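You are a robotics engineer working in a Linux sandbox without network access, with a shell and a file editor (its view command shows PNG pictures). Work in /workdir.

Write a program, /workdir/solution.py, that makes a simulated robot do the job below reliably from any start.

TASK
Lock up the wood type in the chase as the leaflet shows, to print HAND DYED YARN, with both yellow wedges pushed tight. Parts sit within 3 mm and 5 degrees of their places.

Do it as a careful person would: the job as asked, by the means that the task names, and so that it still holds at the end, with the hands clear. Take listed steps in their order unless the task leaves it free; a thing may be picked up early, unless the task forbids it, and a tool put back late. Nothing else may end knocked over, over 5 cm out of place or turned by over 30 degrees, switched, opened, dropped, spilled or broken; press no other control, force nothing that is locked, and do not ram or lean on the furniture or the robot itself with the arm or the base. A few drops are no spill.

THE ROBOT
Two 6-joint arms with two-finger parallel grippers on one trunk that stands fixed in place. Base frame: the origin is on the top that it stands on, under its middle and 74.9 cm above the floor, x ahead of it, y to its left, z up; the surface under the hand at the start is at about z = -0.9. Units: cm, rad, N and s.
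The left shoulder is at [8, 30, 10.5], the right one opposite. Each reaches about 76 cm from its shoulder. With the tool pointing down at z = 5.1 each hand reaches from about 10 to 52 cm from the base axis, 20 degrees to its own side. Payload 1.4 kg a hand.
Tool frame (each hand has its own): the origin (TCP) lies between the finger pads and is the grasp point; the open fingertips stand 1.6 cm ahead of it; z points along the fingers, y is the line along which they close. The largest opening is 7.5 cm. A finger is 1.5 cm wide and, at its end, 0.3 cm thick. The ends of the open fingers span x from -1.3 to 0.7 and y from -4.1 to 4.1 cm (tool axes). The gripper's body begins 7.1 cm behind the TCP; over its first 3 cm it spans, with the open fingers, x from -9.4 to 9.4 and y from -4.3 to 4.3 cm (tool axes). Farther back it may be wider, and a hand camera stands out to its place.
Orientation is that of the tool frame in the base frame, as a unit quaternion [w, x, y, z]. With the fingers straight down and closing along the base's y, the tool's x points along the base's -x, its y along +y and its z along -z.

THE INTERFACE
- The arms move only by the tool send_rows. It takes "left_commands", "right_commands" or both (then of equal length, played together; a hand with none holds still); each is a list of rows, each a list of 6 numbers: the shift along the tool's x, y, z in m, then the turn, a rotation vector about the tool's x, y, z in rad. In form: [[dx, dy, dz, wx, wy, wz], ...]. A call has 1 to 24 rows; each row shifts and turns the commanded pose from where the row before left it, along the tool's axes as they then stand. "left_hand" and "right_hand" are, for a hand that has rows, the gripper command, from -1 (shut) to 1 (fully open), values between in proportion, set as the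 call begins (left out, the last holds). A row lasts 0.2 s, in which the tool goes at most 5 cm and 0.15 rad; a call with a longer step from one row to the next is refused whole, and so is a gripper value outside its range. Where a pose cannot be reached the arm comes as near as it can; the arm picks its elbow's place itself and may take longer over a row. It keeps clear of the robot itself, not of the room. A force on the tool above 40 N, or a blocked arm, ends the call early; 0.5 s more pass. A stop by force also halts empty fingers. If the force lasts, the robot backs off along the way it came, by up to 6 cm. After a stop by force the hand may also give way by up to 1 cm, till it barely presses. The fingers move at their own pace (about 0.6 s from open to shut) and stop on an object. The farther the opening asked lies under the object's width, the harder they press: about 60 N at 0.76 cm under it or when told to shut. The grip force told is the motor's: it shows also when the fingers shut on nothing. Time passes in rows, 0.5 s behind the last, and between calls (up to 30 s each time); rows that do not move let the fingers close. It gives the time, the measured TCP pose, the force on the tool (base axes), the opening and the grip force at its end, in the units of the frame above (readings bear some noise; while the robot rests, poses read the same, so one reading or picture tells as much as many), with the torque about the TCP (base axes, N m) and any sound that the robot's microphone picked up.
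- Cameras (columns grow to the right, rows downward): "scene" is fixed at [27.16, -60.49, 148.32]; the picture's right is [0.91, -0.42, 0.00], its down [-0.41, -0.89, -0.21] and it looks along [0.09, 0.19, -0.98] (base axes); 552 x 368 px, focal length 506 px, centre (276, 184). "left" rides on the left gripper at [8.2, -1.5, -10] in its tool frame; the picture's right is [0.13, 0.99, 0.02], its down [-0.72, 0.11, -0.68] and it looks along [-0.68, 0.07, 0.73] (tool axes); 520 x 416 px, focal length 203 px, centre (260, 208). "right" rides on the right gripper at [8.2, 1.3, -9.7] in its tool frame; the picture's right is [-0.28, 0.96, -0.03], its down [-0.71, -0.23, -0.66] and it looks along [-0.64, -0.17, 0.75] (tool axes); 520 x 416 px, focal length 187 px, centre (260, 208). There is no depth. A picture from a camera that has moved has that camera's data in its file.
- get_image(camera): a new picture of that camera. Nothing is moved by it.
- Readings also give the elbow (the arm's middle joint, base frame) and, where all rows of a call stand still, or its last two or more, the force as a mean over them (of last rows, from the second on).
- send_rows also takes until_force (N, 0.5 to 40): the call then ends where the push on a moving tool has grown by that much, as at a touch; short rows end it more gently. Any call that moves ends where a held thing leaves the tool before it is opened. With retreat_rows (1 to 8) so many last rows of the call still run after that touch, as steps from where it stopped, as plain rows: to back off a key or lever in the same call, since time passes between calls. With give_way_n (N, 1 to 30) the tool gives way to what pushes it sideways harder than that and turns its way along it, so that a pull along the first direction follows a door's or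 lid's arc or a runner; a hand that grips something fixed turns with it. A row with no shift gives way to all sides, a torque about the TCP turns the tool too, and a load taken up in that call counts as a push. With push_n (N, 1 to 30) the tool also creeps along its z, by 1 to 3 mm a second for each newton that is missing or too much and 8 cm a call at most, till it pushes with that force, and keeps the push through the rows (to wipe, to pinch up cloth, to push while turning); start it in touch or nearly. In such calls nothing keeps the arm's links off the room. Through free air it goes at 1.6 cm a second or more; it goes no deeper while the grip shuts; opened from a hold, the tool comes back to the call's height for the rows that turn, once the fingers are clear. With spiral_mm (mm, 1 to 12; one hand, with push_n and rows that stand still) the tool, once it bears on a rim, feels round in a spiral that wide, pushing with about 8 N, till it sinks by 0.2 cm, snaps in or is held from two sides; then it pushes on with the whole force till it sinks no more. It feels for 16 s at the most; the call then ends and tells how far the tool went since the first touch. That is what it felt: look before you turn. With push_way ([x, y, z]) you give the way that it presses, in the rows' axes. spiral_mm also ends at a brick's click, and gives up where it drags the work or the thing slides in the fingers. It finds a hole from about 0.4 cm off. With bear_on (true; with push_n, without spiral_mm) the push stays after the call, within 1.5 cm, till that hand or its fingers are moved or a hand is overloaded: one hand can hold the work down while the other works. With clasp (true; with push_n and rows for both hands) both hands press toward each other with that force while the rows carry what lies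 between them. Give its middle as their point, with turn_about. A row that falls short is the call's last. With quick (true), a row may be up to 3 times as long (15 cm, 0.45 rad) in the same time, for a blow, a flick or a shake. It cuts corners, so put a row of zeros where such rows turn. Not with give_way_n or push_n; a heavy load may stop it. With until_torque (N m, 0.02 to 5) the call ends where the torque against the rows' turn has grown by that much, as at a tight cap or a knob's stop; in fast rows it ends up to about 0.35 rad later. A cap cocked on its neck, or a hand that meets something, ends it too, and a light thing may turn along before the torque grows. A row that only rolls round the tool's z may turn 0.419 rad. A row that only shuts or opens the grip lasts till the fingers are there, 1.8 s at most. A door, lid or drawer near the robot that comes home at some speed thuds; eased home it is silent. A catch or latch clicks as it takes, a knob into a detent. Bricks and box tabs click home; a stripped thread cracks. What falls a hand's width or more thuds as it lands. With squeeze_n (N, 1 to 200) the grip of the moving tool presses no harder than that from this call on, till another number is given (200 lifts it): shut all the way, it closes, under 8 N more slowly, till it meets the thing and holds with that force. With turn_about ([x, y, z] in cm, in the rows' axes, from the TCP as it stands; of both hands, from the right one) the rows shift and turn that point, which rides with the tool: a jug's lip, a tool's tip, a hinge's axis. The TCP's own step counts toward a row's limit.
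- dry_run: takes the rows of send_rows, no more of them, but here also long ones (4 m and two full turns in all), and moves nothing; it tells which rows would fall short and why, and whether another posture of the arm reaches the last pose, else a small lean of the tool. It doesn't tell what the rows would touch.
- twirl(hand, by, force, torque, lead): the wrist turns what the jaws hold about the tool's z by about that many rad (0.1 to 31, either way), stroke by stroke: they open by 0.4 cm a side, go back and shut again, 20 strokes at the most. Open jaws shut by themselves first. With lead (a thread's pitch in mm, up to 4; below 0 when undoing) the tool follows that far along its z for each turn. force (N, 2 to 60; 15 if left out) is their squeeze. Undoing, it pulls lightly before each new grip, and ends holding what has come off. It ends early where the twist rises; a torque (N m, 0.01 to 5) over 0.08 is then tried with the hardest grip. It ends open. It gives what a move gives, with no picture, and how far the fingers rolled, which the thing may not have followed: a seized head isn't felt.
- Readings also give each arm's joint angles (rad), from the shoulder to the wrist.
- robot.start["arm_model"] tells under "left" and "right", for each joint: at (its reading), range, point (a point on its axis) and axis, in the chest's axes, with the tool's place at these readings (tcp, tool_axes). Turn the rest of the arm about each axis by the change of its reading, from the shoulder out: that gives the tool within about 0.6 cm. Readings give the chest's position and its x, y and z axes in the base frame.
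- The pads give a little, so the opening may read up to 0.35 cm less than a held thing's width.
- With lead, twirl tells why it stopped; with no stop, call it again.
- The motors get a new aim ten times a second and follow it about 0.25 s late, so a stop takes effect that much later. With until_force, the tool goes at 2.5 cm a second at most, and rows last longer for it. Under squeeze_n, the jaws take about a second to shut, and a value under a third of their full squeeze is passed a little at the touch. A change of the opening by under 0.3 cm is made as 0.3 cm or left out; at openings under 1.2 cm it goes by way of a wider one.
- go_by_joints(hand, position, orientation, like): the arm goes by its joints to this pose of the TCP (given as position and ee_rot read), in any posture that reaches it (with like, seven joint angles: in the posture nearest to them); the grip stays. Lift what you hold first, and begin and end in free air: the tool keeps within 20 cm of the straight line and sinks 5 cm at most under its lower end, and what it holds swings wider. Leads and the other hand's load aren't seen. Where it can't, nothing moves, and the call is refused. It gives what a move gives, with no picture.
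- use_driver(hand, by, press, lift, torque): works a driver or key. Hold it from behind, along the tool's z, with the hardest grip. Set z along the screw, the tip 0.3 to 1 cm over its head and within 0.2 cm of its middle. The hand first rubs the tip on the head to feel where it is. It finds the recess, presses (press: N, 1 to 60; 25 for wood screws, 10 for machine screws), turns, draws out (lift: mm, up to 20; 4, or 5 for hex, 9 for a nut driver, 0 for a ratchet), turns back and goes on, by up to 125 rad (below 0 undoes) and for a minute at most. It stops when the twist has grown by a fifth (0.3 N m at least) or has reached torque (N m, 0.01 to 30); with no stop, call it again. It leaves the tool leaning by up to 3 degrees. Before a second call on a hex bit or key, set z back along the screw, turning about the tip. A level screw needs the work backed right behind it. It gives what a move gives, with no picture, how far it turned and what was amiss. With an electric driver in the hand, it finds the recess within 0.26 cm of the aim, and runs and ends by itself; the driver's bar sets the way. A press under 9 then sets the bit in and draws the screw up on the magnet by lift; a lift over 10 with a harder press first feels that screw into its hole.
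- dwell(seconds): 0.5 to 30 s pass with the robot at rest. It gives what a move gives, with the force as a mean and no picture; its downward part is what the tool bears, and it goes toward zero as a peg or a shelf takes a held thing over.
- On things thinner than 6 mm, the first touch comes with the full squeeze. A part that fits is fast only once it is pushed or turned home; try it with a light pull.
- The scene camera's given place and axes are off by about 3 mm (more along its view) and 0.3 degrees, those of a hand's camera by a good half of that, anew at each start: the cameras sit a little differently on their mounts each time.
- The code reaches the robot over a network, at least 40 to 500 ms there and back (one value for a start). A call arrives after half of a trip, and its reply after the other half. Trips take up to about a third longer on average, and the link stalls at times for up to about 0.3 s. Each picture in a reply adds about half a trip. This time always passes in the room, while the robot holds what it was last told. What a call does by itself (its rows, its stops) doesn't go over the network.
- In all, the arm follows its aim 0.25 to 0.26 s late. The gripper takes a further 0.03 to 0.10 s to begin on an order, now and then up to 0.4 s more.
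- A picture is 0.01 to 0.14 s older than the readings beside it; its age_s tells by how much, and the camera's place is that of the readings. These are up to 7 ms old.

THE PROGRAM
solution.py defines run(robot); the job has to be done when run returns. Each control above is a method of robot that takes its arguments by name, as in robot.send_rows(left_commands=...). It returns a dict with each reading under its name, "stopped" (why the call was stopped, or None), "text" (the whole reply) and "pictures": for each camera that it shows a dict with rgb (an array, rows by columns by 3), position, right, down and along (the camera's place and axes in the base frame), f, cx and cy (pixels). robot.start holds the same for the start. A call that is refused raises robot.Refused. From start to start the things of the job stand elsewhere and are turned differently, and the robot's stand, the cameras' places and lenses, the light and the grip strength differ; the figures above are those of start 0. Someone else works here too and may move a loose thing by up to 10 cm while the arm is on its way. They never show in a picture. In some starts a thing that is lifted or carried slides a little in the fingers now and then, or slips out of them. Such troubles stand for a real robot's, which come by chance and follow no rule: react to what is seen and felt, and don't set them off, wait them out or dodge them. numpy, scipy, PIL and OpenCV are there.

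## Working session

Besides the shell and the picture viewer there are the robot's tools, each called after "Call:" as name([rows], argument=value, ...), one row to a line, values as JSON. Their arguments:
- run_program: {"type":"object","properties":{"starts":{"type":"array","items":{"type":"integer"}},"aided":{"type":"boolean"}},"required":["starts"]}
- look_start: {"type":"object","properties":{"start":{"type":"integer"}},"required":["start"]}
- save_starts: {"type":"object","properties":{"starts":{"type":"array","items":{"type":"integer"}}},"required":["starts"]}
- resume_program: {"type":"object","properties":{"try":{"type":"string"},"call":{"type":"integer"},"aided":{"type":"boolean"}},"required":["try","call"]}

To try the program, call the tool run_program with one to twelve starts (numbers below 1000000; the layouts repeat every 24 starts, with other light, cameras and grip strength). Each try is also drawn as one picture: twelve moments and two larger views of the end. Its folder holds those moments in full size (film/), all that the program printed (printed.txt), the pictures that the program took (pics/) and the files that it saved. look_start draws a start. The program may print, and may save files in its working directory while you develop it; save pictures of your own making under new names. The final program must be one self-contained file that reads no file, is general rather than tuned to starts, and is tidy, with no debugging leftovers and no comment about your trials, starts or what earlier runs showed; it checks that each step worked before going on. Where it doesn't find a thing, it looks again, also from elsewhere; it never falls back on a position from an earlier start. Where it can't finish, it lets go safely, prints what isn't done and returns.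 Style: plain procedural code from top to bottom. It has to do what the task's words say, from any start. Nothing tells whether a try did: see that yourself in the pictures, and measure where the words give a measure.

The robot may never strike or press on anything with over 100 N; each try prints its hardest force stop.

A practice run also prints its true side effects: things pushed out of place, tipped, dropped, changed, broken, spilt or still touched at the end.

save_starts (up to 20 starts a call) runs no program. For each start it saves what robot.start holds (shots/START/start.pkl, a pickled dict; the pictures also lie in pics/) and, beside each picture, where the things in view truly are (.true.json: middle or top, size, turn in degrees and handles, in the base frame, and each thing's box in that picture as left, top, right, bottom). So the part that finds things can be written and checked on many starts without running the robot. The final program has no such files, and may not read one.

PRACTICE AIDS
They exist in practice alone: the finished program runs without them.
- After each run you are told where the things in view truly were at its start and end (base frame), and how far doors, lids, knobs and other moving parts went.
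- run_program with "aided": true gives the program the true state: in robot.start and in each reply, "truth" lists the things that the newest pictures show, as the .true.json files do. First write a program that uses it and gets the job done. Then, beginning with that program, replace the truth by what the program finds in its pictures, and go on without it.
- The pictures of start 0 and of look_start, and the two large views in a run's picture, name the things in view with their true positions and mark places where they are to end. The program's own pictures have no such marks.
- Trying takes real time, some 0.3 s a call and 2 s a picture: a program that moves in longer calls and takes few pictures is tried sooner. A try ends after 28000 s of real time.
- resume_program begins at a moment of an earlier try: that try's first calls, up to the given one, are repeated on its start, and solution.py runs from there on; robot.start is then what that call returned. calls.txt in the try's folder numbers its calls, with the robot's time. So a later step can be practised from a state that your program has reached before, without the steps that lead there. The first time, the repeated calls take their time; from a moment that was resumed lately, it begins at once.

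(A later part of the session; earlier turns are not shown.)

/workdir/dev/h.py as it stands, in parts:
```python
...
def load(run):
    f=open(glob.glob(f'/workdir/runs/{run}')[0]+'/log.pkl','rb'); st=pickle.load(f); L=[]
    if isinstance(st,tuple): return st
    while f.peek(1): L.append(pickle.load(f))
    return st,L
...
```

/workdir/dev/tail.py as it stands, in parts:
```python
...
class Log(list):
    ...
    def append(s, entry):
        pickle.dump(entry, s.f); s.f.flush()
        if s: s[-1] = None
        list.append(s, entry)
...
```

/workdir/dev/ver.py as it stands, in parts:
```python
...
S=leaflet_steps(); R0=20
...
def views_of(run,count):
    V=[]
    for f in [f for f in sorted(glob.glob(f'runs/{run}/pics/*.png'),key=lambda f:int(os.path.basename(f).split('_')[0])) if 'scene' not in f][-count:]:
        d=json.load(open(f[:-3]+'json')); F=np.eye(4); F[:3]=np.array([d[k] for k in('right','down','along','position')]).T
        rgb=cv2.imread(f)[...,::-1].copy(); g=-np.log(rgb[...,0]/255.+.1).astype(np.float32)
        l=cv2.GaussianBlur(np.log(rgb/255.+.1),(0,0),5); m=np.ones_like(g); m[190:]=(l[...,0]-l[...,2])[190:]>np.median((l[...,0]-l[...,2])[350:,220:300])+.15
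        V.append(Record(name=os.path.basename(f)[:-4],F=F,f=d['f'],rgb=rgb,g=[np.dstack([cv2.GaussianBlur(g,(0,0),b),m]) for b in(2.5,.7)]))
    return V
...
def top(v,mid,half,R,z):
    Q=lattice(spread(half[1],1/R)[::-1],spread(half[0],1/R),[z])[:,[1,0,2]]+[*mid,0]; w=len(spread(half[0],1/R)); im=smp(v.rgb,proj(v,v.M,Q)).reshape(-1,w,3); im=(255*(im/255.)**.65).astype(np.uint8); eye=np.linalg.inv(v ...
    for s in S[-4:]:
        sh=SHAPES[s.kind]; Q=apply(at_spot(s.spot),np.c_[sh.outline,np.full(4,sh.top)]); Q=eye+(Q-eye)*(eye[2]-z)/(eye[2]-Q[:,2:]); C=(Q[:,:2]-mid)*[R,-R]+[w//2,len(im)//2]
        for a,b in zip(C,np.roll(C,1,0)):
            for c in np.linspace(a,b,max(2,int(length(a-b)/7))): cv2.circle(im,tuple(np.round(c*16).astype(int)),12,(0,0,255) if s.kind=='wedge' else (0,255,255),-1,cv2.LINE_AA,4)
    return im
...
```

Call:
run_program(starts=[111,112,113,114,115,116,117,118,119,120])

```text
start 111: the program ran to its end; ended at 2229 s after 858 calls; force stops 0; side effects: none; picture: runs/064_start111/film.png
truly, at the start (base frame, cm): iron chase middle [32.9, -21.9, 0.6], turned -85.0 degrees; letter d block middle [44.8, 12.0, 0.9], turned -11.0 degrees; letter n block middle [43.2, 2.3, 0.9], turned 26.0 degrees; letter a block middle [20.8, 5.0, 0.9], turned 167.0 degrees; letter h block middle [30.4, -41.4, 0.9], turned 91.0 degrees; furniture strip middle [18.9, -58.9, 0.7], turned -172.0 degrees; letter d block middle [11.7, 4.3, 0.9], turned 170.0 degrees; letter e block middle [45.3, -42.3, 0.9], turned -127.0 degrees; letter y block middle [15.7, -19.8, 0.9], turned -162.0 degrees; letter d block middle [29.5, -2.2, 0.9], turned -114.0 degrees; furniture strip middle [37.6, -56.1, 0.7], turned 167.0 degrees;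 letter n block middle [47.5, -19.2, 0.9], turned -38.0 degrees; letter r block middle [20.1, -7.2, 0.9], turned -13.0 degrees; letter a block middle [14.4, -31.1, 0.9], turned -177.0 degrees; letter y block middle [42.1, -7.2, 0.9], turned 162.0 degrees; dark taper stick middle [29.3, -49.1, 0.7], turned 20.0 degrees
truly, at the end (base frame, cm): iron chase middle [32.8, -21.7, 0.6], turned -86.0 degrees; letter d block middle [34.7, -24.6, 1.4], turned -86.0 degrees; letter n block middle [39.4, -17.8, 1.4], turned 94.0 degrees; letter a block middle [39.6, -21.1, 1.4], turned -86.0 degrees; letter h block middle [39.8, -24.3, 1.4], turned 94.0 degrees; furniture strip middle [36.9, -19.7, 1.2], turned -86.0 degrees; letter d block middle [34.0, -15.1, 1.4], turned -86.0 degrees; letter e block middle [34.2, -18.1, 1.4], turned -86.0 degrees; letter y block middle [29.5, -24.8, 1.4], turned -86.0 degrees; letter d block middle [39.2, -14.7, 1.4], turned -86.0 degrees; furniture strip middle [31.8, -20.0, 1.2], turned -86.0 degrees; letter n block middle [28.9, -15.3, 1.4], turned -86.0 degrees; letter r block middle [29.1, -18.2, 1.4], turned -86.0 degrees; letter a block middle [29.3, -21.3, 1.4], turned -86.0 degrees; letter y block middle [34.4, -21.3, 1.4], turned -86.0 degrees; dark taper stick middle [34.9, -27.7, 1.2], turned 4.0 degrees

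start 112: the program ran to its end; ended at 1820 s after 683 calls; force stops 0; side effects: none; picture: runs/064_start112/film.png
truly, at the start (base frame, cm): iron chase middle [31.0, -0.9, 0.3], turned -104.0 degrees; letter d block middle [24.1, -17.6, 0.6], turned 124.0 degrees; letter n block middle [48.9, 16.3, 0.6], turned 151.0 degrees; letter a block middle [52.6, 21.2, 0.6], turned 46.0 degrees; letter h block middle [48.6, 5.1, 0.6], turned 131.0 degrees; furniture strip middle [21.1, -34.9, 0.4], turned -169.0 degrees; letter d block middle [18.6, 19.0, 0.6], turned 72.0 degrees; letter e block middle [37.9, -27.6, 0.6], turned 149.0 degrees; letter y block middle [40.5, -19.4, 0.6], turned 91.0 degrees; letter d block middle [16.7, 28.6, 0.6], turned -89.0 degrees; furniture strip middle [51.4, -39.3, 0.4], turned 34.0 degrees; letter n block middle [32.2, -19.5, 0.6], turned 94.0 degrees; letter r block middle [33.0, 16.3, 0.6], turned 95.0 degrees; letter a block middle [25.8, 20.9, 0.6], turned -116.0 degrees; letter y block middle [33.3, 36.2, 0.6], turned -175.0 degrees; dark taper stick middle [14.9, 6.7, 0.4], turned 70.0 degrees
truly, at the end (base frame, cm): iron chase middle [31.0, -0.9, 0.3], turned -104.0 degrees; letter d block middle [34.5, 5.6, 1.2], turned -104.0 degrees; letter n block middle [39.2, 0.9, 1.2], turned 76.0 degrees; letter a block middle [27.4, 0.6, 1.2], turned -104.0 degrees; letter h block middle [37.5, -6.0, 1.2], turned 76.0 degrees; furniture strip middle [30.5, 1.2, 0.9], turned -104.0 degrees; letter d block middle [40.0, 4.3, 1.2], turned -104.0 degrees; letter e block middle [33.7, 2.4, 1.2], turned -104.0 degrees; letter y block middle [32.9, -1.0, 1.2], turned -104.0 degrees; letter d block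 middle [32.0, -4.6, 1.2], turned -104.0 degrees; furniture strip middle [36.0, -0.2, 0.9], turned 76.0 degrees; letter n block middle [29.0, 7.0, 1.2], turned 76.0 degrees; letter r block middle [28.2, 3.9, 1.2], turned -104.0 degrees; letter a block middle [38.4, -2.5, 1.2], turned -104.0 degrees; letter y block middle [26.5, -3.1, 1.2], turned -104.0 degrees; dark taper stick middle [31.2, -7.9, 0.9], turned -14.0 degrees

start 113: the program ran to its end; ended at 1941 s after 833 calls; force stops 0; side effects: none; picture: runs/064_start113/film.png
truly, at the start (base frame, cm): iron chase middle [48.1, -26.0, 0.0], turned -49.0 degrees; letter d block middle [56.8, -37.2, 0.3], turned -75.0 degrees; letter n block middle [68.1, -61.5, 0.3], turned -95.0 degrees; letter a block middle [34.2, -39.2, 0.3], turned -18.0 degrees; letter h block middle [66.9, -28.5, 0.3], turned -47.0 degrees; furniture strip middle [72.6, -38.9, 0.1], turned 115.0 degrees; letter d block middle [20.4, -29.3, 0.3], turned 36.0 degrees; letter e block middle [12.4, -16.1, 0.3], turned -112.0 degrees; letter y block middle [45.8, 11.9, 0.3], turned -15.0 degrees; letter d block middle [19.0, -11.0, 0.3], turned 145.0 degrees; furniture strip middle [42.7, -49.3, 0.1], turned -46.0 degrees; letter n block middle [27.6, -15.9, 0.3], turned 125.0 degrees; letter r block middle [33.4, -12.5, 0.3], turned 161.0 degrees; letter a block middle [25.4, -7.9, 0.3], turned 131.0 degrees; letter y block middle [44.2, -5.5, 0.3], turned -163.0 degrees; dark taper stick middle [46.2, -68.5, 0.1], turned 54.0 degrees
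truly, at the end (base frame, cm): iron chase middle [48.1, -26.0, 0.0], turned -49.0 degrees; letter d block middle [45.1, -19.9, 0.8], turned -49.0 degrees; letter n block middle [41.1, -23.3, 0.8], turned -49.0 degrees; letter a block middle [45.1, -27.9, 0.8], turned -49.0 degrees; letter h block middle [55.4, -23.8, 0.8], turned -49.0 degrees; furniture strip middle [46.3, -25.3, 0.6], turned -49.0 degrees; letter d block middle [51.5, -27.2, 0.8], turned -49.0 degrees; letter e block middle [47.1, -22.2, 0.8], turned -49.0 degrees; letter y block middle [47.4, -30.5, 0.8], turned -49.0 degrees; letter d block middle [49.0, -16.5, 0.8], turned -49.0 degrees; furniture strip middle [50.2, -21.8, 0.6], turned -49.0 degrees; letter n block middle [51.1, -18.8, 0.8], turned -49.0 degrees; letter r block middle [43.0, -25.5, 0.8], turned -49.0 degrees; letter a block middle [53.3, -21.3, 0.8], turned -49.0 degrees; letter y block middle [49.2, -24.6, 0.8], turned -49.0 degrees; dark taper stick middle [53.5, -29.5, 0.6], turned 41.0 degrees

start 114: the program ran to its end; ended at 1722 s after 741 calls; force stops 0; side effects: none; picture: runs/064_start114/film.png
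truly, at the start (base frame, cm): iron chase middle [29.2, -28.4, 0.2], turned -88.0 degrees; letter d block middle [43.3, -20.3, 0.4], turned 106.0 degrees; letter n block middle [20.0, 7.2, 0.4], turned -41.0 degrees; letter a block middle [7.0, -7.8, 0.4], turned -171.0 degrees; letter h block middle [33.9, -68.9, 0.4], turned 138.0 degrees; furniture strip middle [60.7, -58.5, 0.2], turned 85.0 degrees; letter d block middle [14.5, -29.5, 0.4], turned -144.0 degrees; letter e block middle [44.2, -51.6, 0.4], turned 91.0 degrees; letter y block middle [47.3, -63.0, 0.4], turned 29.0 degrees; letter d block middle [46.3, -0.1, 0.4], turned -90.0 degrees; furniture strip middle [26.4, -50.4, 0.2], turned 23.0 degrees; letter n block middle [13.8, -12.3, 0.4], turned 76.0 degrees; letter r block middle [19.3, -7.9, 0.4], turned -60.0 degrees; letter a block middle [41.7, -14.4, 0.4], turned -98.0 degrees; letter y block middle [26.7, -10.7, 0.4], turned 46.0 degrees; dark taper stick middle [4.5, -55.6, 0.2], turned 178.0 degrees
truly, at the end (base frame, cm): iron chase middle [29.2, -28.4, 0.2], turned -88.0 degrees; letter d block middle [35.9, -21.5, 1.0], turned -88.0 degrees; letter n block middle [25.4, -21.9, 1.0], turned -88.0 degrees; letter a block middle [25.7, -28.0, 1.0], turned -88.0 degrees; letter h block middle [36.3, -31.3, 1.0], turned 92.0 degrees; furniture strip middle [28.3, -26.7, 0.7], turned -88.0 degrees; letter d block middle [31.1, -31.5, 1.0], turned -88.0 degrees; letter e block middle [30.8, -24.8, 1.0], turned -88.0 degrees; letter y block middle [25.8, -31.5, 1.0], turned -88.0 degrees; letter d block middle [30.7, -21.7, 1.0], turned -88.0 degrees; furniture strip middle [33.5, -26.5, 0.7], turned -88.0 degrees; letter n block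 middle [36.0, -24.7, 1.0], turned -88.0 degrees; letter r block middle [25.6, -24.8, 1.0], turned -88.0 degrees; letter a block middle [36.2, -27.9, 1.0], turned -88.0 degrees; letter y block middle [30.9, -28.0, 1.0], turned -88.0 degrees; dark taper stick middle [31.2, -34.6, 0.7], turned 2.0 degrees

start 115: the program ran to its end; ended at 1826 s after 792 calls; force stops 0; side effects: none; picture: runs/064_start115/film.png
truly, at the start (base frame, cm): iron chase middle [30.4, -8.8, 0.3], turned -83.0 degrees; letter d block middle [46.0, 1.1, 0.6], turned -17.0 degrees; letter n block middle [13.4, 12.1, 0.6], turned 58.0 degrees; letter a block middle [10.9, 4.3, 0.6], turned -137.0 degrees; letter h block middle [39.9, -28.3, 0.6], turned 170.0 degrees; furniture strip middle [29.9, -37.1, 0.4], turned -177.0 degrees; letter d block middle [47.2, -28.0, 0.6], turned 47.0 degrees; letter e block middle [14.9, 28.0, 0.6], turned -122.0 degrees; letter y block middle [22.5, 21.2, 0.6], turned -32.0 degrees; letter d block middle [21.8, 11.0, 0.6], turned 19.0 degrees; furniture strip middle [16.5, -32.7, 0.4], turned -83.0 degrees; letter n block middle [33.6, 28.9, 0.6], turned 134.0 degrees; letter r block middle [39.9, -43.1, 0.6], turned 112.0 degrees; letter a block middle [30.2, 8.9, 0.6], turned -16.0 degrees; letter y block middle [44.3, 9.4, 0.6], turned -108.0 degrees; dark taper stick middle [13.0, -16.6, 0.4], turned -69.0 degrees
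truly, at the end (base frame, cm): iron chase middle [30.4, -8.8, 0.3], turned -83.0 degrees; letter d block middle [37.0, -0.8, 1.2], turned -83.0 degrees; letter n block middle [25.8, -2.1, 1.2], turned 97.0 degrees; letter a block middle [26.5, -8.6, 1.2], turned -83.0 degrees; letter h block middle [38.2, -11.3, 1.2], turned 97.0 degrees; furniture strip middle [34.8, -6.4, 0.9], turned -83.0 degrees; letter d block middle [32.6, -11.9, 1.2], turned -83.0 degrees; letter e block middle [31.8, -4.8, 1.2], turned -83.0 degrees; letter y block middle [27.0, -12.4, 1.2], turned -83.0 degrees; letter d block middle [31.4, -1.5, 1.2], turned -83.0 degrees; furniture strip middle [29.2, -7.0, 0.9], turned 97.0 degrees; letter n block middle [37.4, -4.2, 1.2], turned 97.0 degrees; letter r block middle [26.1, -5.2, 1.2], turned -83.0 degrees; letter a block middle [37.8, -7.7, 1.2], turned -83.0 degrees; letter y block middle [32.2, -8.2, 1.2], turned -83.0 degrees; dark taper stick middle [33.0, -15.2, 0.9], turned 7.0 degrees

start 116: the program ran to its end; ended at 2256 s after 993 calls; force stops 0; side effects: none; picture: runs/064_start116/film.png
truly, at the start (base frame, cm): iron chase middle [40.6, -26.3, 0.5], turned -50.0 degrees; letter d block middle [41.9, -4.0, 0.8], turned -101.0 degrees; letter n block middle [51.7, -14.2, 0.8], turned 74.0 degrees; letter a block middle [27.8, -38.5, 0.8], turned 54.0 degrees; letter h block middle [58.3, -21.6, 0.8], turned -56.0 degrees; furniture strip middle [79.2, -39.2, 0.5], turned -41.0 degrees; letter d block middle [35.0, -10.1, 0.8], turned -21.0 degrees; letter e block middle [21.7, -2.2, 0.8], turned -144.0 degrees; letter y block middle [62.2, -28.6, 0.8], turned 89.0 degrees; letter d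 block middle [26.2, -45.1, 0.8], turned 160.0 degrees; furniture strip middle [50.5, -42.9, 0.5], turned 36.0 degrees; letter n block middle [72.5, -48.2, 0.8], turned -132.0 degrees; letter r block middle [13.4, -8.2, 0.8], turned 112.0 degrees; letter a block middle [39.0, 11.0, 0.8], turned -123.0 degrees; letter y block middle [44.0, -60.6, 0.8], turned -5.0 degrees; dark taper stick middle [54.1, -48.2, 0.5], turned -158.0 degrees
truly, at the end (base frame, cm): iron chase middle [40.6, -26.3, 0.5], turned -50.0 degrees; letter d block middle [44.3, -27.8, 1.4], turned -50.0 degrees; letter n block middle [44.1, -18.6, 1.4], turned -50.0 degrees; letter a block middle [46.4, -21.3, 1.4], turned -50.0 degrees; letter h block middle [48.7, -24.1, 1.4], turned -50.0 degrees; furniture strip middle [38.7, -25.5, 1.1], turned -50.0 degrees; letter d block middle [41.9, -15.9, 1.4], turned -50.0 degrees; letter e block middle [39.6, -22.2, 1.4], turned -50.0 degrees; letter y block middle [39.5, -31.1, 1.4], turned -50.0 degrees; letter d block middle [37.5, -19.6, 1.4], turned -50.0 degrees; furniture strip middle [43.1, -21.8, 1.1], turned -50.0 degrees; letter n block middle [32.6, -22.7, 2.1], turned -50.0 degrees; letter r block middle [34.9, -25.5, 1.4], turned -50.0 degrees; letter a block middle [37.1, -28.1, 1.4], turned -50.0 degrees; letter y block middle [41.9, -24.9, 1.4], turned -50.0 degrees; dark taper stick middle [46.5, -30.4, 1.1], turned 40.0 degrees

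start 117: the program ran to its end; ended at 1725 s after 713 calls; force stops 0; side effects: none; picture: runs/064_start117/film.png
truly, at the start (base frame, cm): iron chase middle [22.7, -16.5, 0.0], turned 14.0 degrees; letter d block middle [46.7, -4.2, 0.3], turned 90.0 degrees; letter n block middle [16.7, 23.1, 0.3], turned 33.0 degrees; letter a block middle [11.0, -0.2, 0.3], turned -144.0 degrees; letter h block middle [18.9, 7.2, 0.3], turned 102.0 degrees; furniture strip middle [44.9, -18.2, 0.0], turned 46.0 degrees; letter d block middle [44.9, 5.6, 0.3], turned 118.0 degrees; letter e block middle [23.8, 1.3, 0.3], turned 169.0 degrees; letter y block middle [60.7, -44.6, 0.3], turned -77.0 degrees; letter d block middle [46.4, -30.1, 0.3], turned -87.0 degrees; furniture strip middle [32.4, -52.1, 0.0], turned -107.0 degrees; letter n block middle [27.5, 21.9, 0.3], turned 177.0 degrees; letter r block middle [12.8, 10.3, 0.3], turned 168.0 degrees; letter a block middle [55.7, -30.3, 0.3], turned 37.0 degrees; letter y block middle [34.2, -31.7, 0.3], turned 134.0 degrees; dark taper stick middle [43.7, -45.2, 0.0], turned 109.0 degrees
truly, at the end (base frame, cm): iron chase middle [22.7, -16.4, 0.0], turned 14.0 degrees; letter d block middle [25.6, -13.8, 0.9], turned 14.0 degrees; letter a block middle [20.7, -9.0, 0.9], turned 14.0 degrees; letter h block middle [24.3, -8.1, 0.9], turned -166.0 degrees; furniture strip middle [19.7, -12.2, 0.6], turned 14.0 degrees; letter d block middle [15.1, -16.3, 0.9], turned 14.0 degrees; letter e block middle [18.4, -15.5, 0.9], turned 14.0 degrees; letter y block middle [26.8, -19.5, 0.9], turned 14.0 degrees; letter d block middle [13.7, -10.7, 0.9], turned 14.0 degrees; furniture strip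 middle [21.1, -17.9, 0.6], turned -166.0 degrees; letter n block middle [17.2, -9.8, 0.9], turned -166.0 degrees; letter a block middle [23.0, -20.4, 0.9], turned 14.0 degrees; letter y block middle [21.9, -14.7, 0.9], turned 14.0 degrees; dark taper stick middle [29.0, -12.9, 0.6], turned 104.0 degrees; red taper stick middle [22.6, -24.4, 0.6], turned 14.0 degrees; wedge quoin middle [30.2, -12.6, 0.8], turned 99.0 degrees

start 118: the program ran to its end; ended at 2258 s after 850 calls; force stops 0; side effects: none; picture: runs/064_start118/film.png
truly, at the start (base frame, cm): iron chase middle [22.4, -17.4, 0.3], turned -85.0 degrees; letter d block middle [-2.6, 9.1, 0.6], turned -126.0 degrees; letter n block middle [20.4, 7.7, 0.6], turned -130.0 degrees; letter a block middle [36.3, 16.5, 0.6], turned -146.0 degrees; letter h block middle [31.9, 28.5, 0.6], turned -96.0 degrees; furniture strip middle [23.0, -32.9, 0.3], turned 13.0 degrees; letter d block middle [5.6, 16.0, 0.6], turned 84.0 degrees; letter e block middle [36.8, -32.1, 0.6], turned 16.0 degrees; letter y block middle [36.4, -3.7, 0.6], turned 92.0 degrees; letter d block middle [32.7, 2.4, 0.6], turned 121.0 degrees; furniture strip middle [16.6, -47.8, 0.3], turned 103.0 degrees; letter n block middle [40.7, -14.9, 0.6], turned -101.0 degrees; letter r block middle [41.0, -41.2, 0.6], turned 5.0 degrees; letter a block middle [19.7, 23.5, 0.6], turned 52.0 degrees; letter y block middle [12.8, 16.0, 0.6], turned 177.0 degrees; dark taper stick middle [49.1, -31.8, 0.3], turned 18.0 degrees
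truly, at the end (base frame, cm): iron chase middle [22.4, -17.4, 0.3], turned -85.0 degrees; letter d block middle [23.6, -10.7, 1.1], turned -85.0 degrees; letter n block middle [18.4, -11.1, 1.1], turned 95.0 degrees; letter a block middle [18.9, -17.1, 1.1], turned -85.0 degrees; letter h block middle [29.6, -20.0, 1.1], turned -85.0 degrees; furniture strip middle [26.6, -15.3, 0.8], turned -85.0 degrees; letter d block middle [24.4, -20.4, 1.1], turned -85.0 degrees; letter e block middle [23.8, -13.7, 1.1], turned -85.0 degrees; letter y block middle [19.2, -20.6, 1.1], turned -85.0 degrees; letter d block middle [28.8, -10.3, 1.1], turned -85.0 degrees; furniture strip middle [21.4, -15.7, 0.8], turned -85.0 degrees; letter n block middle [29.0, -13.4, 1.1], turned 95.0 degrees; letter r block middle [18.6, -14.0, 1.1], turned -85.0 degrees; letter a block middle [29.3, -16.7, 1.1], turned -85.0 degrees; letter y block middle [24.1, -17.0, 1.1], turned -85.0 degrees; dark taper stick middle [24.7, -23.5, 0.8], turned 5.0 degrees

start 119: the program ran to its end; ended at 1838 s after 755 calls; force stops 0; side effects: none; picture: runs/064_start119/film.png
truly, at the start (base frame, cm): iron chase middle [28.5, 1.2, 0.0], turned -80.0 degrees; letter d block middle [10.8, 3.8, 0.3], turned 98.0 degrees; letter n block middle [42.2, -19.5, 0.3], turned -120.0 degrees; letter h block middle [8.9, -2.2, 0.3], turned 23.0 degrees; furniture strip middle [21.4, -19.9, 0.0], turned 19.0 degrees; letter d block middle [44.2, -6.9, 0.3], turned 165.0 degrees; letter e block middle [51.5, 21.3, 0.3], turned -10.0 degrees; letter d block middle [18.4, 16.9, 0.3], turned 86.0 degrees; furniture strip middle [40.0, -29.2, 0.0], turned -110.0 degrees; letter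 n block middle [28.2, 27.9, 0.3], turned 13.0 degrees; letter r block middle [48.4, -32.3, 0.3], turned 114.0 degrees; letter a block middle [42.3, 15.2, 0.3], turned 156.0 degrees; letter y block middle [1.2, 14.0, 0.3], turned 108.0 degrees; dark taper stick middle [26.3, -33.9, 0.0], turned -3.0 degrees; red taper stick middle [24.3, -27.8, 0.0], turned 1.0 degrees; wedge quoin middle [12.8, 23.3, 0.1], turned -6.0 degrees
truly, at the end (base frame, cm): iron chase middle [28.5, 1.2, 0.0], turned -80.0 degrees; letter d block middle [30.7, -1.5, 0.8], turned -80.0 degrees; letter n block middle [34.6, 5.7, 0.8], turned -80.0 degrees; letter a block middle [25.0, 1.2, 0.8], turned -80.0 degrees; letter h block middle [35.7, -0.6, 0.8], turned -80.0 degrees; furniture strip middle [32.3, 3.7, 0.5], turned 100.0 degrees; letter d block middle [34.0, 8.7, 0.8], turned -80.0 degrees; letter e block middle [29.5, 4.9, 0.8], turned -80.0 degrees; letter y block middle [30.1, 1.8, 0.8], turned -80.0 degrees; letter d block middle [29.0, 7.8, 0.8], turned -80.0 degrees; furniture strip middle [27.3, 2.7, 0.5], turned -80.0 degrees; letter n block middle [24.0, 7.0, 0.8], turned -80.0 degrees; letter r block middle [24.5, 4.2, 0.8], turned -80.0 degrees; letter a block middle [35.1, 2.6, 0.8], turned -80.0 degrees; letter y block middle [25.6, -2.2, 0.8], turned -80.0 degrees; dark taper stick middle [31.2, -4.4, 0.5], turned 10.0 degrees

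start 120: the program ran to its end; ended at 1876 s after 843 calls; force stops 0; side effects: none; picture: runs/064_start120/film.png
truly, at the start (base frame, cm): iron chase middle [44.9, -22.7, 0.0], turned -31.0 degrees; letter n block middle [66.8, -18.4, 0.3], turned -104.0 degrees; letter a block middle [42.6, -3.5, 0.3], turned 3.0 degrees; letter h block middle [35.4, -7.1, 0.3], turned 16.0 degrees; furniture strip middle [57.6, -28.7, 0.0], turned 60.0 degrees; letter d block middle [31.1, -36.2, 0.3], turned -168.0 degrees; letter e block middle [63.8, -51.5, 0.3], turned 160.0 degrees; letter y block middle [34.2, 0.5, 0.3], turned -32.0 degrees; letter d block middle [13.4, 2.3, 0.3], turned 54.0 degrees; furniture strip middle [36.1, -44.9, 0.0], turned 42.0 degrees; letter n block middle [10.6, -15.4, 0.3], turned 86.0 degrees; letter r block middle [20.5, -38.3, 0.3], turned 10.0 degrees; letter a block middle [28.7, -13.4, 0.3], turned 54.0 degrees; letter y block middle [76.2, -25.7, 0.3], turned -38.0 degrees; dark taper stick middle [63.6, -33.3, 0.0], turned 54.0 degrees; red taper stick middle [77.7, -38.7, 0.0], turned 51.0 degrees
truly, at the end (base frame, cm): iron chase middle [44.9, -22.7, 0.0], turned -31.0 degrees; letter d block middle [48.6, -22.9, 0.8], turned -31.0 degrees; letter n block middle [37.1, -22.3, 0.8], turned -31.0 degrees; letter a block middle [48.5, -16.5, 0.8], turned -31.0 degrees; letter h block middle [51.4, -18.2, 0.8], turned -31.0 degrees; furniture strip middle [42.9, -22.6, 0.6], turned -31.0 degrees; letter d block middle [42.8, -13.0, 0.8], turned -31.0 degrees; letter e block middle [42.7, -19.3, 0.8], turned -31.0 degrees; letter y block middle [45.5, -21.0, 0.8], turned -31.0 degrees; letter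 d block middle [40.0, -17.7, 0.8], turned -31.0 degrees; furniture strip middle [45.7, -17.9, 0.6], turned -31.0 degrees; letter n block middle [45.6, -14.7, 0.8], turned 149.0 degrees; letter r block middle [39.7, -23.9, 0.8], turned -31.0 degrees; letter a block middle [42.5, -25.5, 0.8], turned -31.0 degrees; letter y block middle [45.6, -27.4, 0.8], turned -31.0 degrees; dark taper stick middle [51.4, -24.5, 0.6], turned 59.0 degrees
```

```bash
cd /workdir && for s in 111 112 113 114 115 116 117 118 119 120; do echo "$s: $(cat runs/064_start$s/printed.txt)"; done; cat dev/ver.py; cat dev/verm.py
```

```text
111: 
112: 
113: 
114: 
115: 
116: 
117: 
118: 
119: 
120: 
# ver.py RUN... : the last hand pictures are registered on the glyphs alone; targets are drawn, wedge offsets fitted
exec(open('dev/h.py').read())
from scipy.optimize import minimize
S=leaflet_steps(); R0=20
n=22*R0; ink=np.zeros((n,n),np.uint8); area=np.zeros((n,n),np.uint8)
px=lambda P,R=R0,n=n:np.round((P[:,:2]*[R,-R]+n/2-.5)*16).astype(np.int32)
for s in S:
    if s.kind in GLYPHS:
        cv2.fillPoly(area,[px(SHAPES[s.kind].outline+s.spot[:2])],255,8,4)
        for i,l in enumerate(GLYPHS[s.kind]): cv2.fillPoly(ink,[px(np.reshape(l,(-1,2))/100+s.spot[:2])],255*(i==0),cv2.LINE_AA,4)
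yy,xx=np.nonzero(area[::2,::2]); P=np.c_[(2*xx+.5-n/2)/R0,-(2*yy+.5-n/2)/R0,0*xx+2.27]; val=cv2.GaussianBlur(ink,(0,0),1.5)[2*yy,2*xx]/127.5-1
which=np.array([np.abs((P[:,:2]-s.spot[:2])/SHAPES[s.kind].outline.max(0)).max(1) for s in S if s.kind in GLYPHS]).argmin(0)
def proj(v,M,Q):
    c=apply(M,Q); return c[:,:2]/np.maximum(c[:,2:],.1)*v.f+[259.5,207.5]
def smp(im,uv):
    uv=np.float32(uv); k=len(uv); uv=np.r_[uv,np.zeros((-k%1000,2),np.float32)].reshape(-1,1000,2)
    r=cv2.remap(im,uv,None,cv2.INTER_LINEAR); return r.reshape(-1,*im.shape[2:])[:k]
def score(v,M,g,st=1):
    uv=proj(v,M,P[::st]); a,w=smp(g,uv).T; t=val[::st]; k=which[::st]; B=lambda x:np.bincount(k,x*w,12); N=B(1+0*a)+1e-3
    c=B(a*t)-B(a)*B(t)/N; return (c/np.sqrt(np.abs((B(a*a)-B(a)**2/N+.003*N)*(B(t*t)-B(t)**2/N))+1e-3)*N/np.bincount(k,minlength=12)).sum()
def six(p):
    M=shift(*p[:3]); M[:3,:3]=Rotation.from_rotvec(p[3:]/8).as_matrix(); return shift(-2,2,2)@M@shift(2,-2,-2)
def views_of(run,count):
    V=[]
    for f in [f for f in sorted(glob.glob(f'runs/{run}/pics/*.png'),key=lambda f:int(os.path.basename(f).split('_')[0])) if 'scene' not in f][-count:]:
        d=json.load(open(f[:-3]+'json')); F=np.eye(4); F[:3]=np.array([d[k] for k in('right','down','along','position')]).T
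        rgb=cv2.imread(f)[...,::-1].copy(); g=-np.log(rgb[...,0]/255.+.1).astype(np.float32)
        l=cv2.GaussianBlur(np.log(rgb/255.+.1),(0,0),5); m=np.ones_like(g); m[190:]=(l[...,0]-l[...,2])[190:]>np.median((l[...,0]-l[...,2])[350:,220:300])+.15
        V.append(Record(name=os.path.basename(f)[:-4],F=F,f=d['f'],rgb=rgb,g=[np.dstack([cv2.GaussianBlur(g,(0,0),b),m]) for b in(2.5,.7)]))
    return V
def coarse(v):
    R=3; c=v.F[:3,3]; Q=lattice(spread(36,1/R)[::-1],spread(36,1/R),[2.5])[:,[1,0,2]]+[*c[:2],0]; k=int(len(Q)**.5)
    a,w=smp(v.g[1],proj(v,inverse(v.F),Q)).T; a,w=a.reshape(k,k),w.reshape(k,k); B=lambda x:cv2.GaussianBlur(x*w,(0,0),4)/(cv2.GaussianBlur(w,(0,0),4)+1e-3); a=a-B(a); a=np.float32(w*a/np.sqrt(B(a*a)+.01)); best=[]
    T=cv2.GaussianBlur(np.float32((ink/127.5-1-val.mean())*(area>0)),(0,0),3)
    for sc in(.9,.97,1.04,1.12):
        for yaw in range(0,360,4):
            A=cv2.getRotationMatrix2D((n/2,n/2),yaw,sc*R/R0); A[:,2]+=42-n/2; r=cv2.matchTemplate(a,cv2.warpAffine(T,A,(85,85)),cv2.TM_CCORR); _,m,_,(x,y)=cv2.minMaxLoc(r)
            best.append((m/sc**2,sc,yaw,Q.reshape(k,k,3)[y+42,x+42]))
    best.sort(key=lambda b:-b[0]); out=[]
    for b in best:
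        if all(abs(wrap(b[2]-o[2],360))>12 for o in out): out.append(b)
    return [inverse(v.F)@shift(*q)@spin(2,np.radians(yaw))@scaled(sc)@shift(0,0,-2.27) for _,sc,yaw,q in out[:2]]
def fit(v):
    res=[]
    for M in coarse(v):
        for g,st in((v.g[0],7),(v.g[1],3)):
            r=minimize(lambda p:-score(v,M@six(p),g,st),np.zeros(6),method='BFGS',options=dict(eps=.01,maxiter=40)); M=M@six(r.x)
        res.append((-r.fun,M))
    v.score,M=max(res,key=lambda r:r[0]); r=minimize(lambda p:-score(v,M@six(p),v.g[1],2),np.zeros(6),method='Nelder-Mead',options=dict(initial_simplex=np.r_[np.zeros((1,6)),np.eye(6)*.08],maxfev=400)); v.M=M@six(r.x); v.score=-r.fun
def top(v,mid,half,R,z):
    Q=lattice(spread(half[1],1/R)[::-1],spread(half[0],1/R),[z])[:,[1,0,2]]+[*mid,0]; w=len(spread(half[0],1/R)); im=smp(v.rgb,proj(v,v.M,Q)).reshape(-1,w,3); im=(255*(im/255.)**.65).astype(np.uint8); eye=np.linalg.inv(v.M)[:3,3]
    for s in S[-4:]:
        sh=SHAPES[s.kind]; Q=apply(at_spot(s.spot),np.c_[sh.outline,np.full(4,sh.top)]); Q=eye+(Q-eye)*(eye[2]-z)/(eye[2]-Q[:,2:]); C=(Q[:,:2]-mid)*[R,-R]+[w//2,len(im)//2]
        for a,b in zip(C,np.roll(C,1,0)):
            for c in np.linspace(a,b,max(2,int(length(a-b)/7))): cv2.circle(im,tuple(np.round(c*16).astype(int)),12,(0,0,255) if s.kind=='wedge' else (0,255,255),-1,cv2.LINE_AA,4)
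    return im
def quality(v,s):
    Q=lattice([-2,0,2],[-1,0,1],[2.08]); Q=apply(at_spot(s.spot),Q); uv=proj(v,v.M,Q); eye=np.linalg.inv(v.M)[:3,3]-Q[4]
    return (v.score>1.5)*min(v.score,5)*smp(v.g[1],uv)[:,1].mean()**3*eye[2]/length(eye)**2
if __name__=='__main__':
  for run in sys.argv[1:]:
    V=views_of(run,5)
    for v in V: fit(v)
    print(run,[(v.name,round(v.score,1)) for v in V],flush=True); pickle.dump([(v.name,v.M,v.score) for v in V],open(f'v/ver_{run}.pkl','wb')); ims=[]
    v=max(V[-3:],key=lambda v:v.score); ims.append(top(v,[0,0],[11,11.5],14,2.08)); cv2.putText(ims[-1],f'{run} {v.name}',(3,12),0,.4,(0,255,255))
    v=max(V,key=lambda v:quality(v,S[-2])); a=top(v,S[-2].spot[:2]-[1,0],[3,5.75],28,2.08); cv2.putText(a,v.name,(3,12),0,.4,(0,255,255))
    v=max(V[-2:],key=lambda v:quality(v,S[-1])); b=np.rot90(top(v,S[-1].spot[:2]+[0,1],[8.05,3.5],20,2.08)).copy(); cv2.putText(b,v.name,(3,12),0,.4,(0,255,255))
    h=min(map(len,[ims[0],a,b])); cv2.imwrite(f'v/ver_{run}.png',np.hstack([i[:h] for i in(ims[0],a,b)])[...,::-1])
import sys,cv2,numpy as np
ims=[cv2.imread(f'v/ver_{r}.png') for r in sys.argv[2:]]; ims+=[ims[0]*0]*(len(ims)%2)
cv2.imwrite(sys.argv[1],np.vstack([np.hstack(ims[i:i+2]) for i in range(0,len(ims),2)]))
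```

```bash
cd /workdir && (python dev/ver.py 064_start111 064_start112 064_start113 064_start114 064_start115 > /tmp/v1.txt 2>&1 & python dev/ver.py 064_start116 064_start117 064_start118 064_start119 064_start120 > /tmp/v2.txt 2>&1; wait); cat /tmp/v1.txt /tmp/v2.txt
```

```text
064_start111 [('892_right', np.float64(4.9)), ('895_right', np.float64(7.6)), ('898_right', np.float64(6.1)), ('912_right', np.float64(7.1)), ('914_right', np.float64(5.5))]
064_start112 [('715_left', np.float64(7.6)), ('718_left', np.float64(2.3)), ('721_left', np.float64(7.8)), ('735_left', np.float64(8.5)), ('737_left', np.float64(10.3))]
064_start113 [('868_right', np.float64(8.9)), ('871_right', np.float64(8.4)), ('874_right', np.float64(8.1)), ('888_right', np.float64(9.0)), ('890_right', np.float64(8.6))]
064_start114 [('776_right', np.float64(8.1)), ('778_right', np.float64(4.8)), ('781_right', np.float64(8.0)), ('796_right', np.float64(8.7)), ('798_right', np.float64(7.6))]
064_start115 [('824_right', np.float64(5.4)), ('826_right', np.float64(4.1)), ('829_right', np.float64(4.2)), ('843_right', np.float64(5.2)), ('845_right', np.float64(8.2))]
064_start116 [('1029_right', np.float64(7.6)), ('1031_right', np.float64(3.5)), ('1034_right', np.float64(6.4)), ('1050_right', np.float64(7.1)), ('1052_right', np.float64(7.2))]
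064_start117 [('748_right', np.float64(9.5)), ('750_right', np.float64(8.4)), ('752_right', np.float64(7.3)), ('766_right', np.float64(8.1)), ('768_right', np.float64(2.6))]
064_start118 [('884_right', np.float64(5.2)), ('886_right', np.float64(2.9)), ('891_right', np.float64(5.9)), ('905_right', np.float64(7.3)), ('907_right', np.float64(10.0))]
064_start119 [('786_left', np.float64(10.5)), ('790_left', np.float64(4.8)), ('792_left', np.float64(10.4)), ('807_left', np.float64(10.7)), ('809_left', np.float64(9.9))]
064_start120 [('882_right', np.float64(9.7)), ('884_right', np.float64(6.6)), ('886_right', np.float64(7.8)), ('900_right', np.float64(8.5)), ('902_right', np.float64(10.1))]
```

```bash
cd /workdir && python dev/verm.py v/m1.png 064_start111 064_start112 064_start113 064_start114 064_start115 064_start116 && python dev/verm.py v/m2.png 064_start117 064_start118 064_start119 064_start120
```

```text
(no output)
```

View /workdir/v/m1.png

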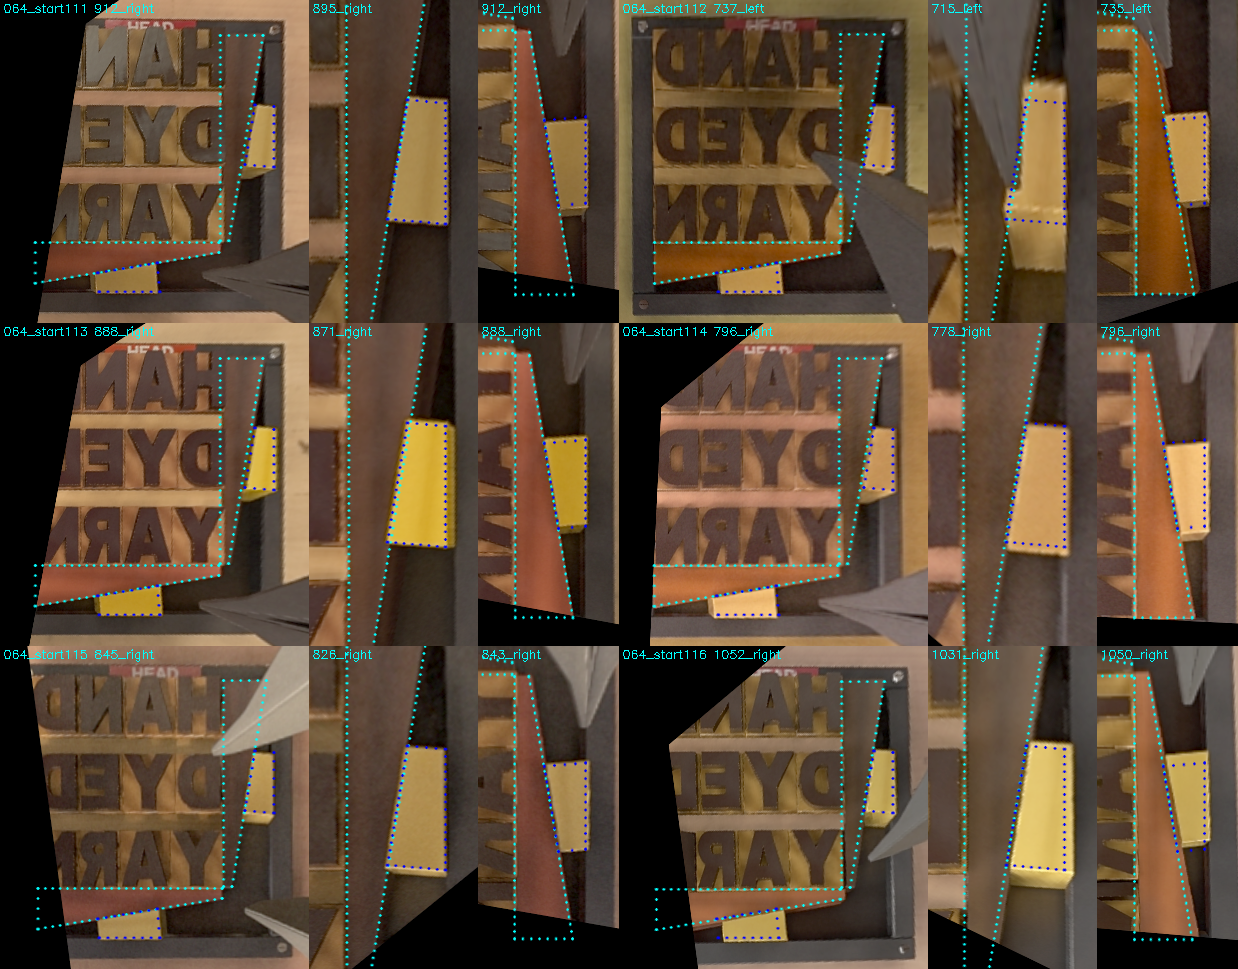

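View /workdir/v/m2.png

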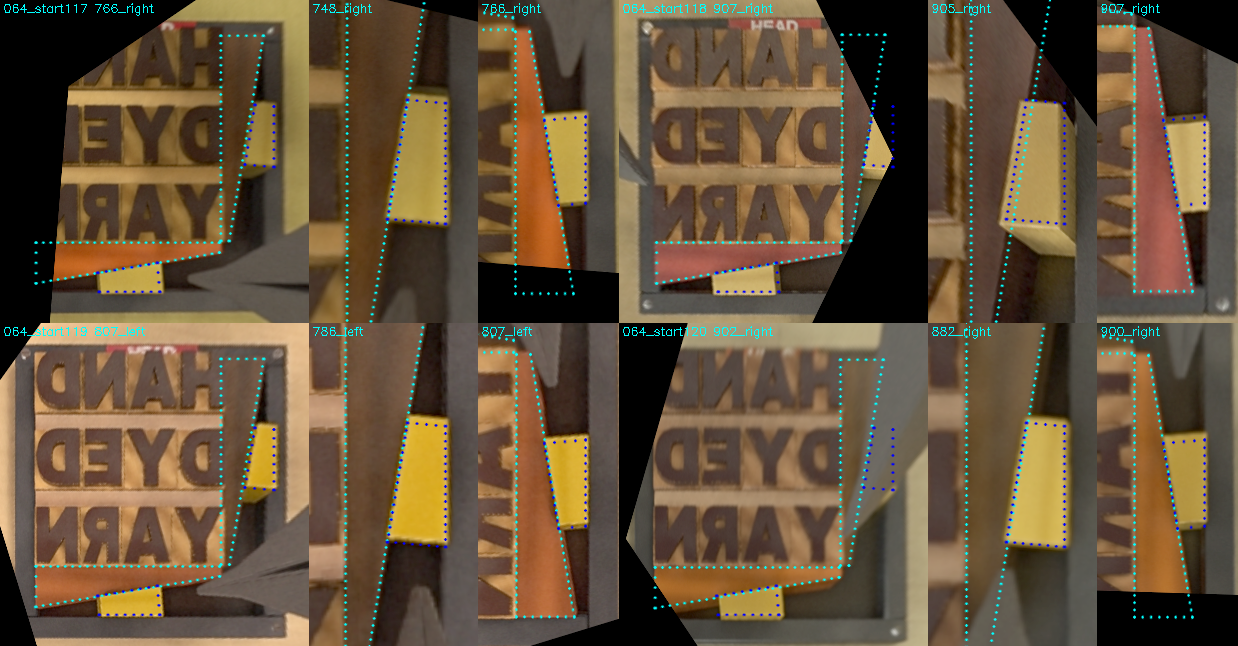

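```bash
cd /workdir && cat > /tmp/t5.py <<'EOF'
__name__='x'; exec(open('/workdir/dev/ver.py').read())
rows=[]
for run in ('064_start112','064_start118','064_start116'):
    V=views_of(run,5); F=pickle.load(open(f'v/ver_{run}.pkl','rb')); ims=[]
    for v,(n_,M,sc) in zip(V,F):
        v.M,v.score=M,sc; a=top(v,S[-2].spot[:2]-[1,0],[4,5.75],28,2.08); eye=np.linalg.inv(M)[:3,3]-[*S[-2].spot[:2],2]
        cv2.putText(a,f'{run[-3:]} {v.name} {sc:.1f}',(3,12),0,.4,(0,255,255)); cv2.putText(a,str(eye.round(0)),(3,26),0,.4,(0,255,255)); ims.append(a)
    rows.append(np.hstack(ims))
cv2.imwrite('v/a.png',np.vstack(rows)[...,::-1])
EOF
python /tmp/t5.py; ls runs/064_start116/film | head -20
```

```text
00_0s.png
01_55s.png
02_104s.png
03_194s.png
04_376s.png
05_581s.png
06_800s.png
07_1075s.png
08_1329s.png
09_1640s.png
10_1918s.png
11_2256s.png
```

View /workdir/v/a.png

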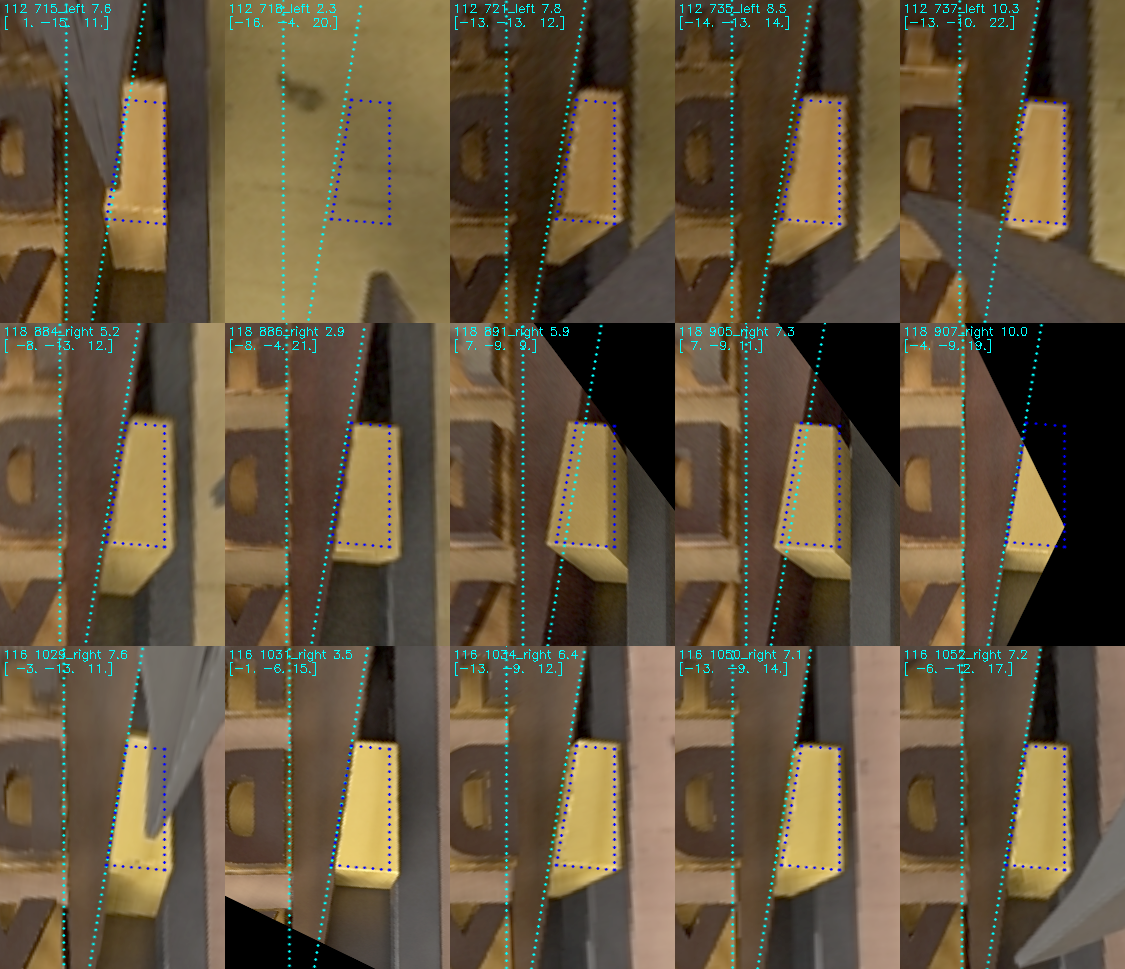

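View /workdir/runs/064_start116/film.png

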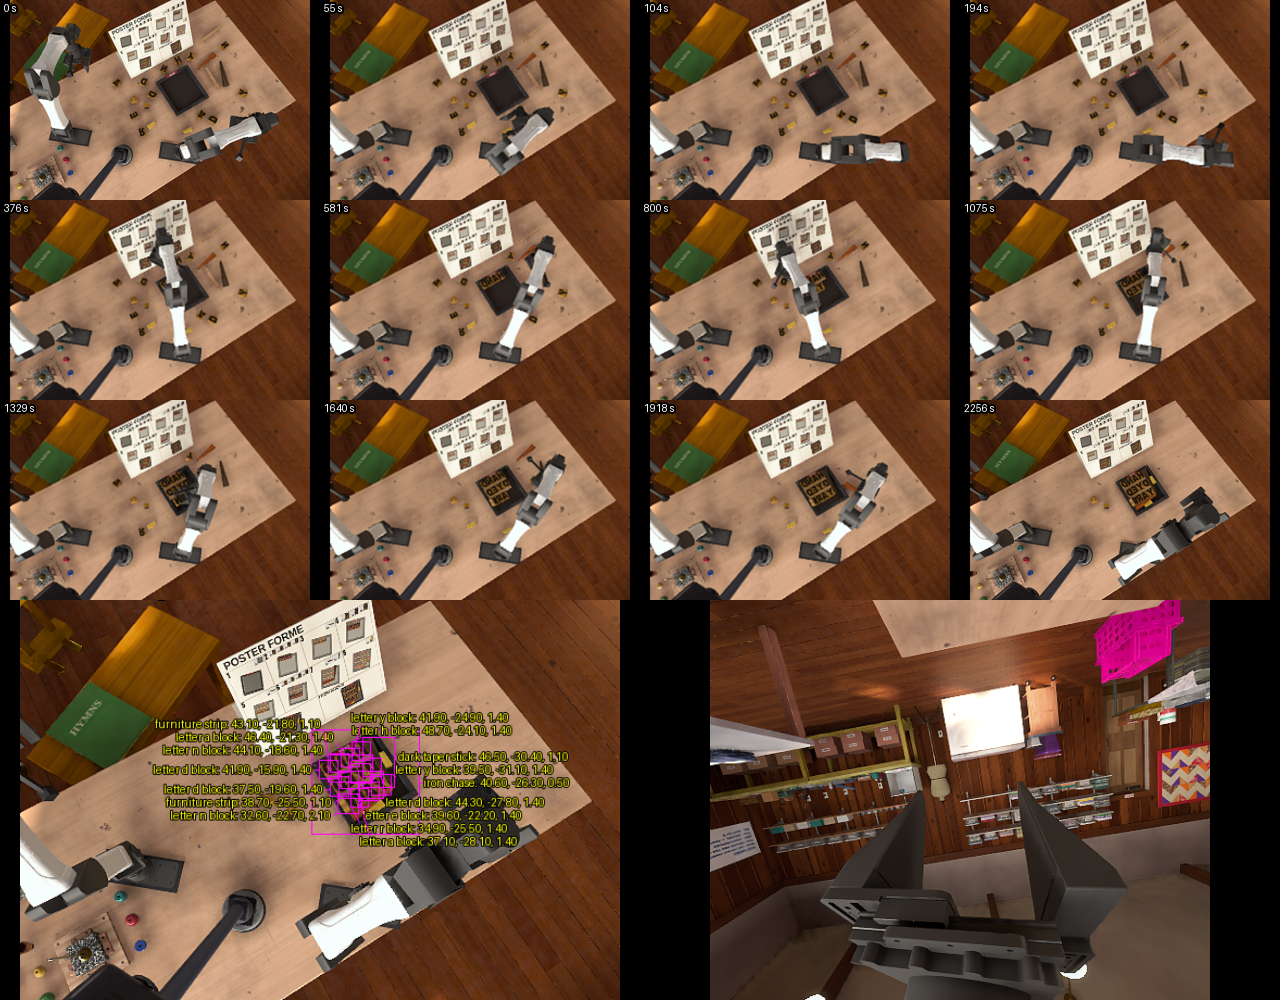

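```bash
cd /workdir && cat dev/near.py; awk '{print}' runs/064_start116/calls.txt | grep -n "squeeze" | cut -c1-120 | head -40; sed -n 1,3p runs/064_start116/calls.txt | cut -c1-200
```

```text
# near.py RUN x y z [from to] [n] : crops of the pictures that show a point best
import sys,glob,json,os,numpy as np,cv2
run=sys.argv[1]; P=np.array(sys.argv[2:5],float); a,b=map(int,sys.argv[5:7]); n=int(sys.argv[7]); C=[]
for f in sorted(glob.glob(f'/workdir/runs/{run}/pics/*.json'),key=lambda f:int(os.path.basename(f).split('_')[0])):
    k=int(os.path.basename(f).split('_')[0])
    if 'scene' in f or not a<=k<=b: continue
    d=json.load(open(f)); r=P-d['position']; c=np.array([d['right'],d['down'],d['along']])@r
    if c[2]<1: continue
    u=c[:2]/c[2]*d['f']+[260,208]; g=d['f']*-r[2]/(r@r)
    if 20<u[0]<500 and 15<u[1]<400: C.append((g,k,f,u))
C=sorted(sorted(C,key=lambda c:-c[0])[:n],key=lambda c:c[1]); T=[]
for g,k,f,u in C:
    im=cv2.imread(f[:-4]+'png'); cv2.circle(im,tuple(u.astype(int)),2,(0,255,0),-1); im=np.ascontiguousarray(im[::-1,::-1]); cv2.putText(im,f'{os.path.basename(f)[:-5]} g{g:.1f}',(3,14),0,.5,(0,255,255)); T.append(im)
T+=[T[0]*0]*(-len(T)%3); cv2.imwrite('/workdir/v/'+(sys.argv[8] if len(sys.argv)>8 else 'a')+'.png',np.vstack([np.hstack(T[i:i+3]) for i in range(0,len(T),3)]))
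1 6.7 s send_rows
2 10.8 s send_rows
3 10.9 s get_image
```

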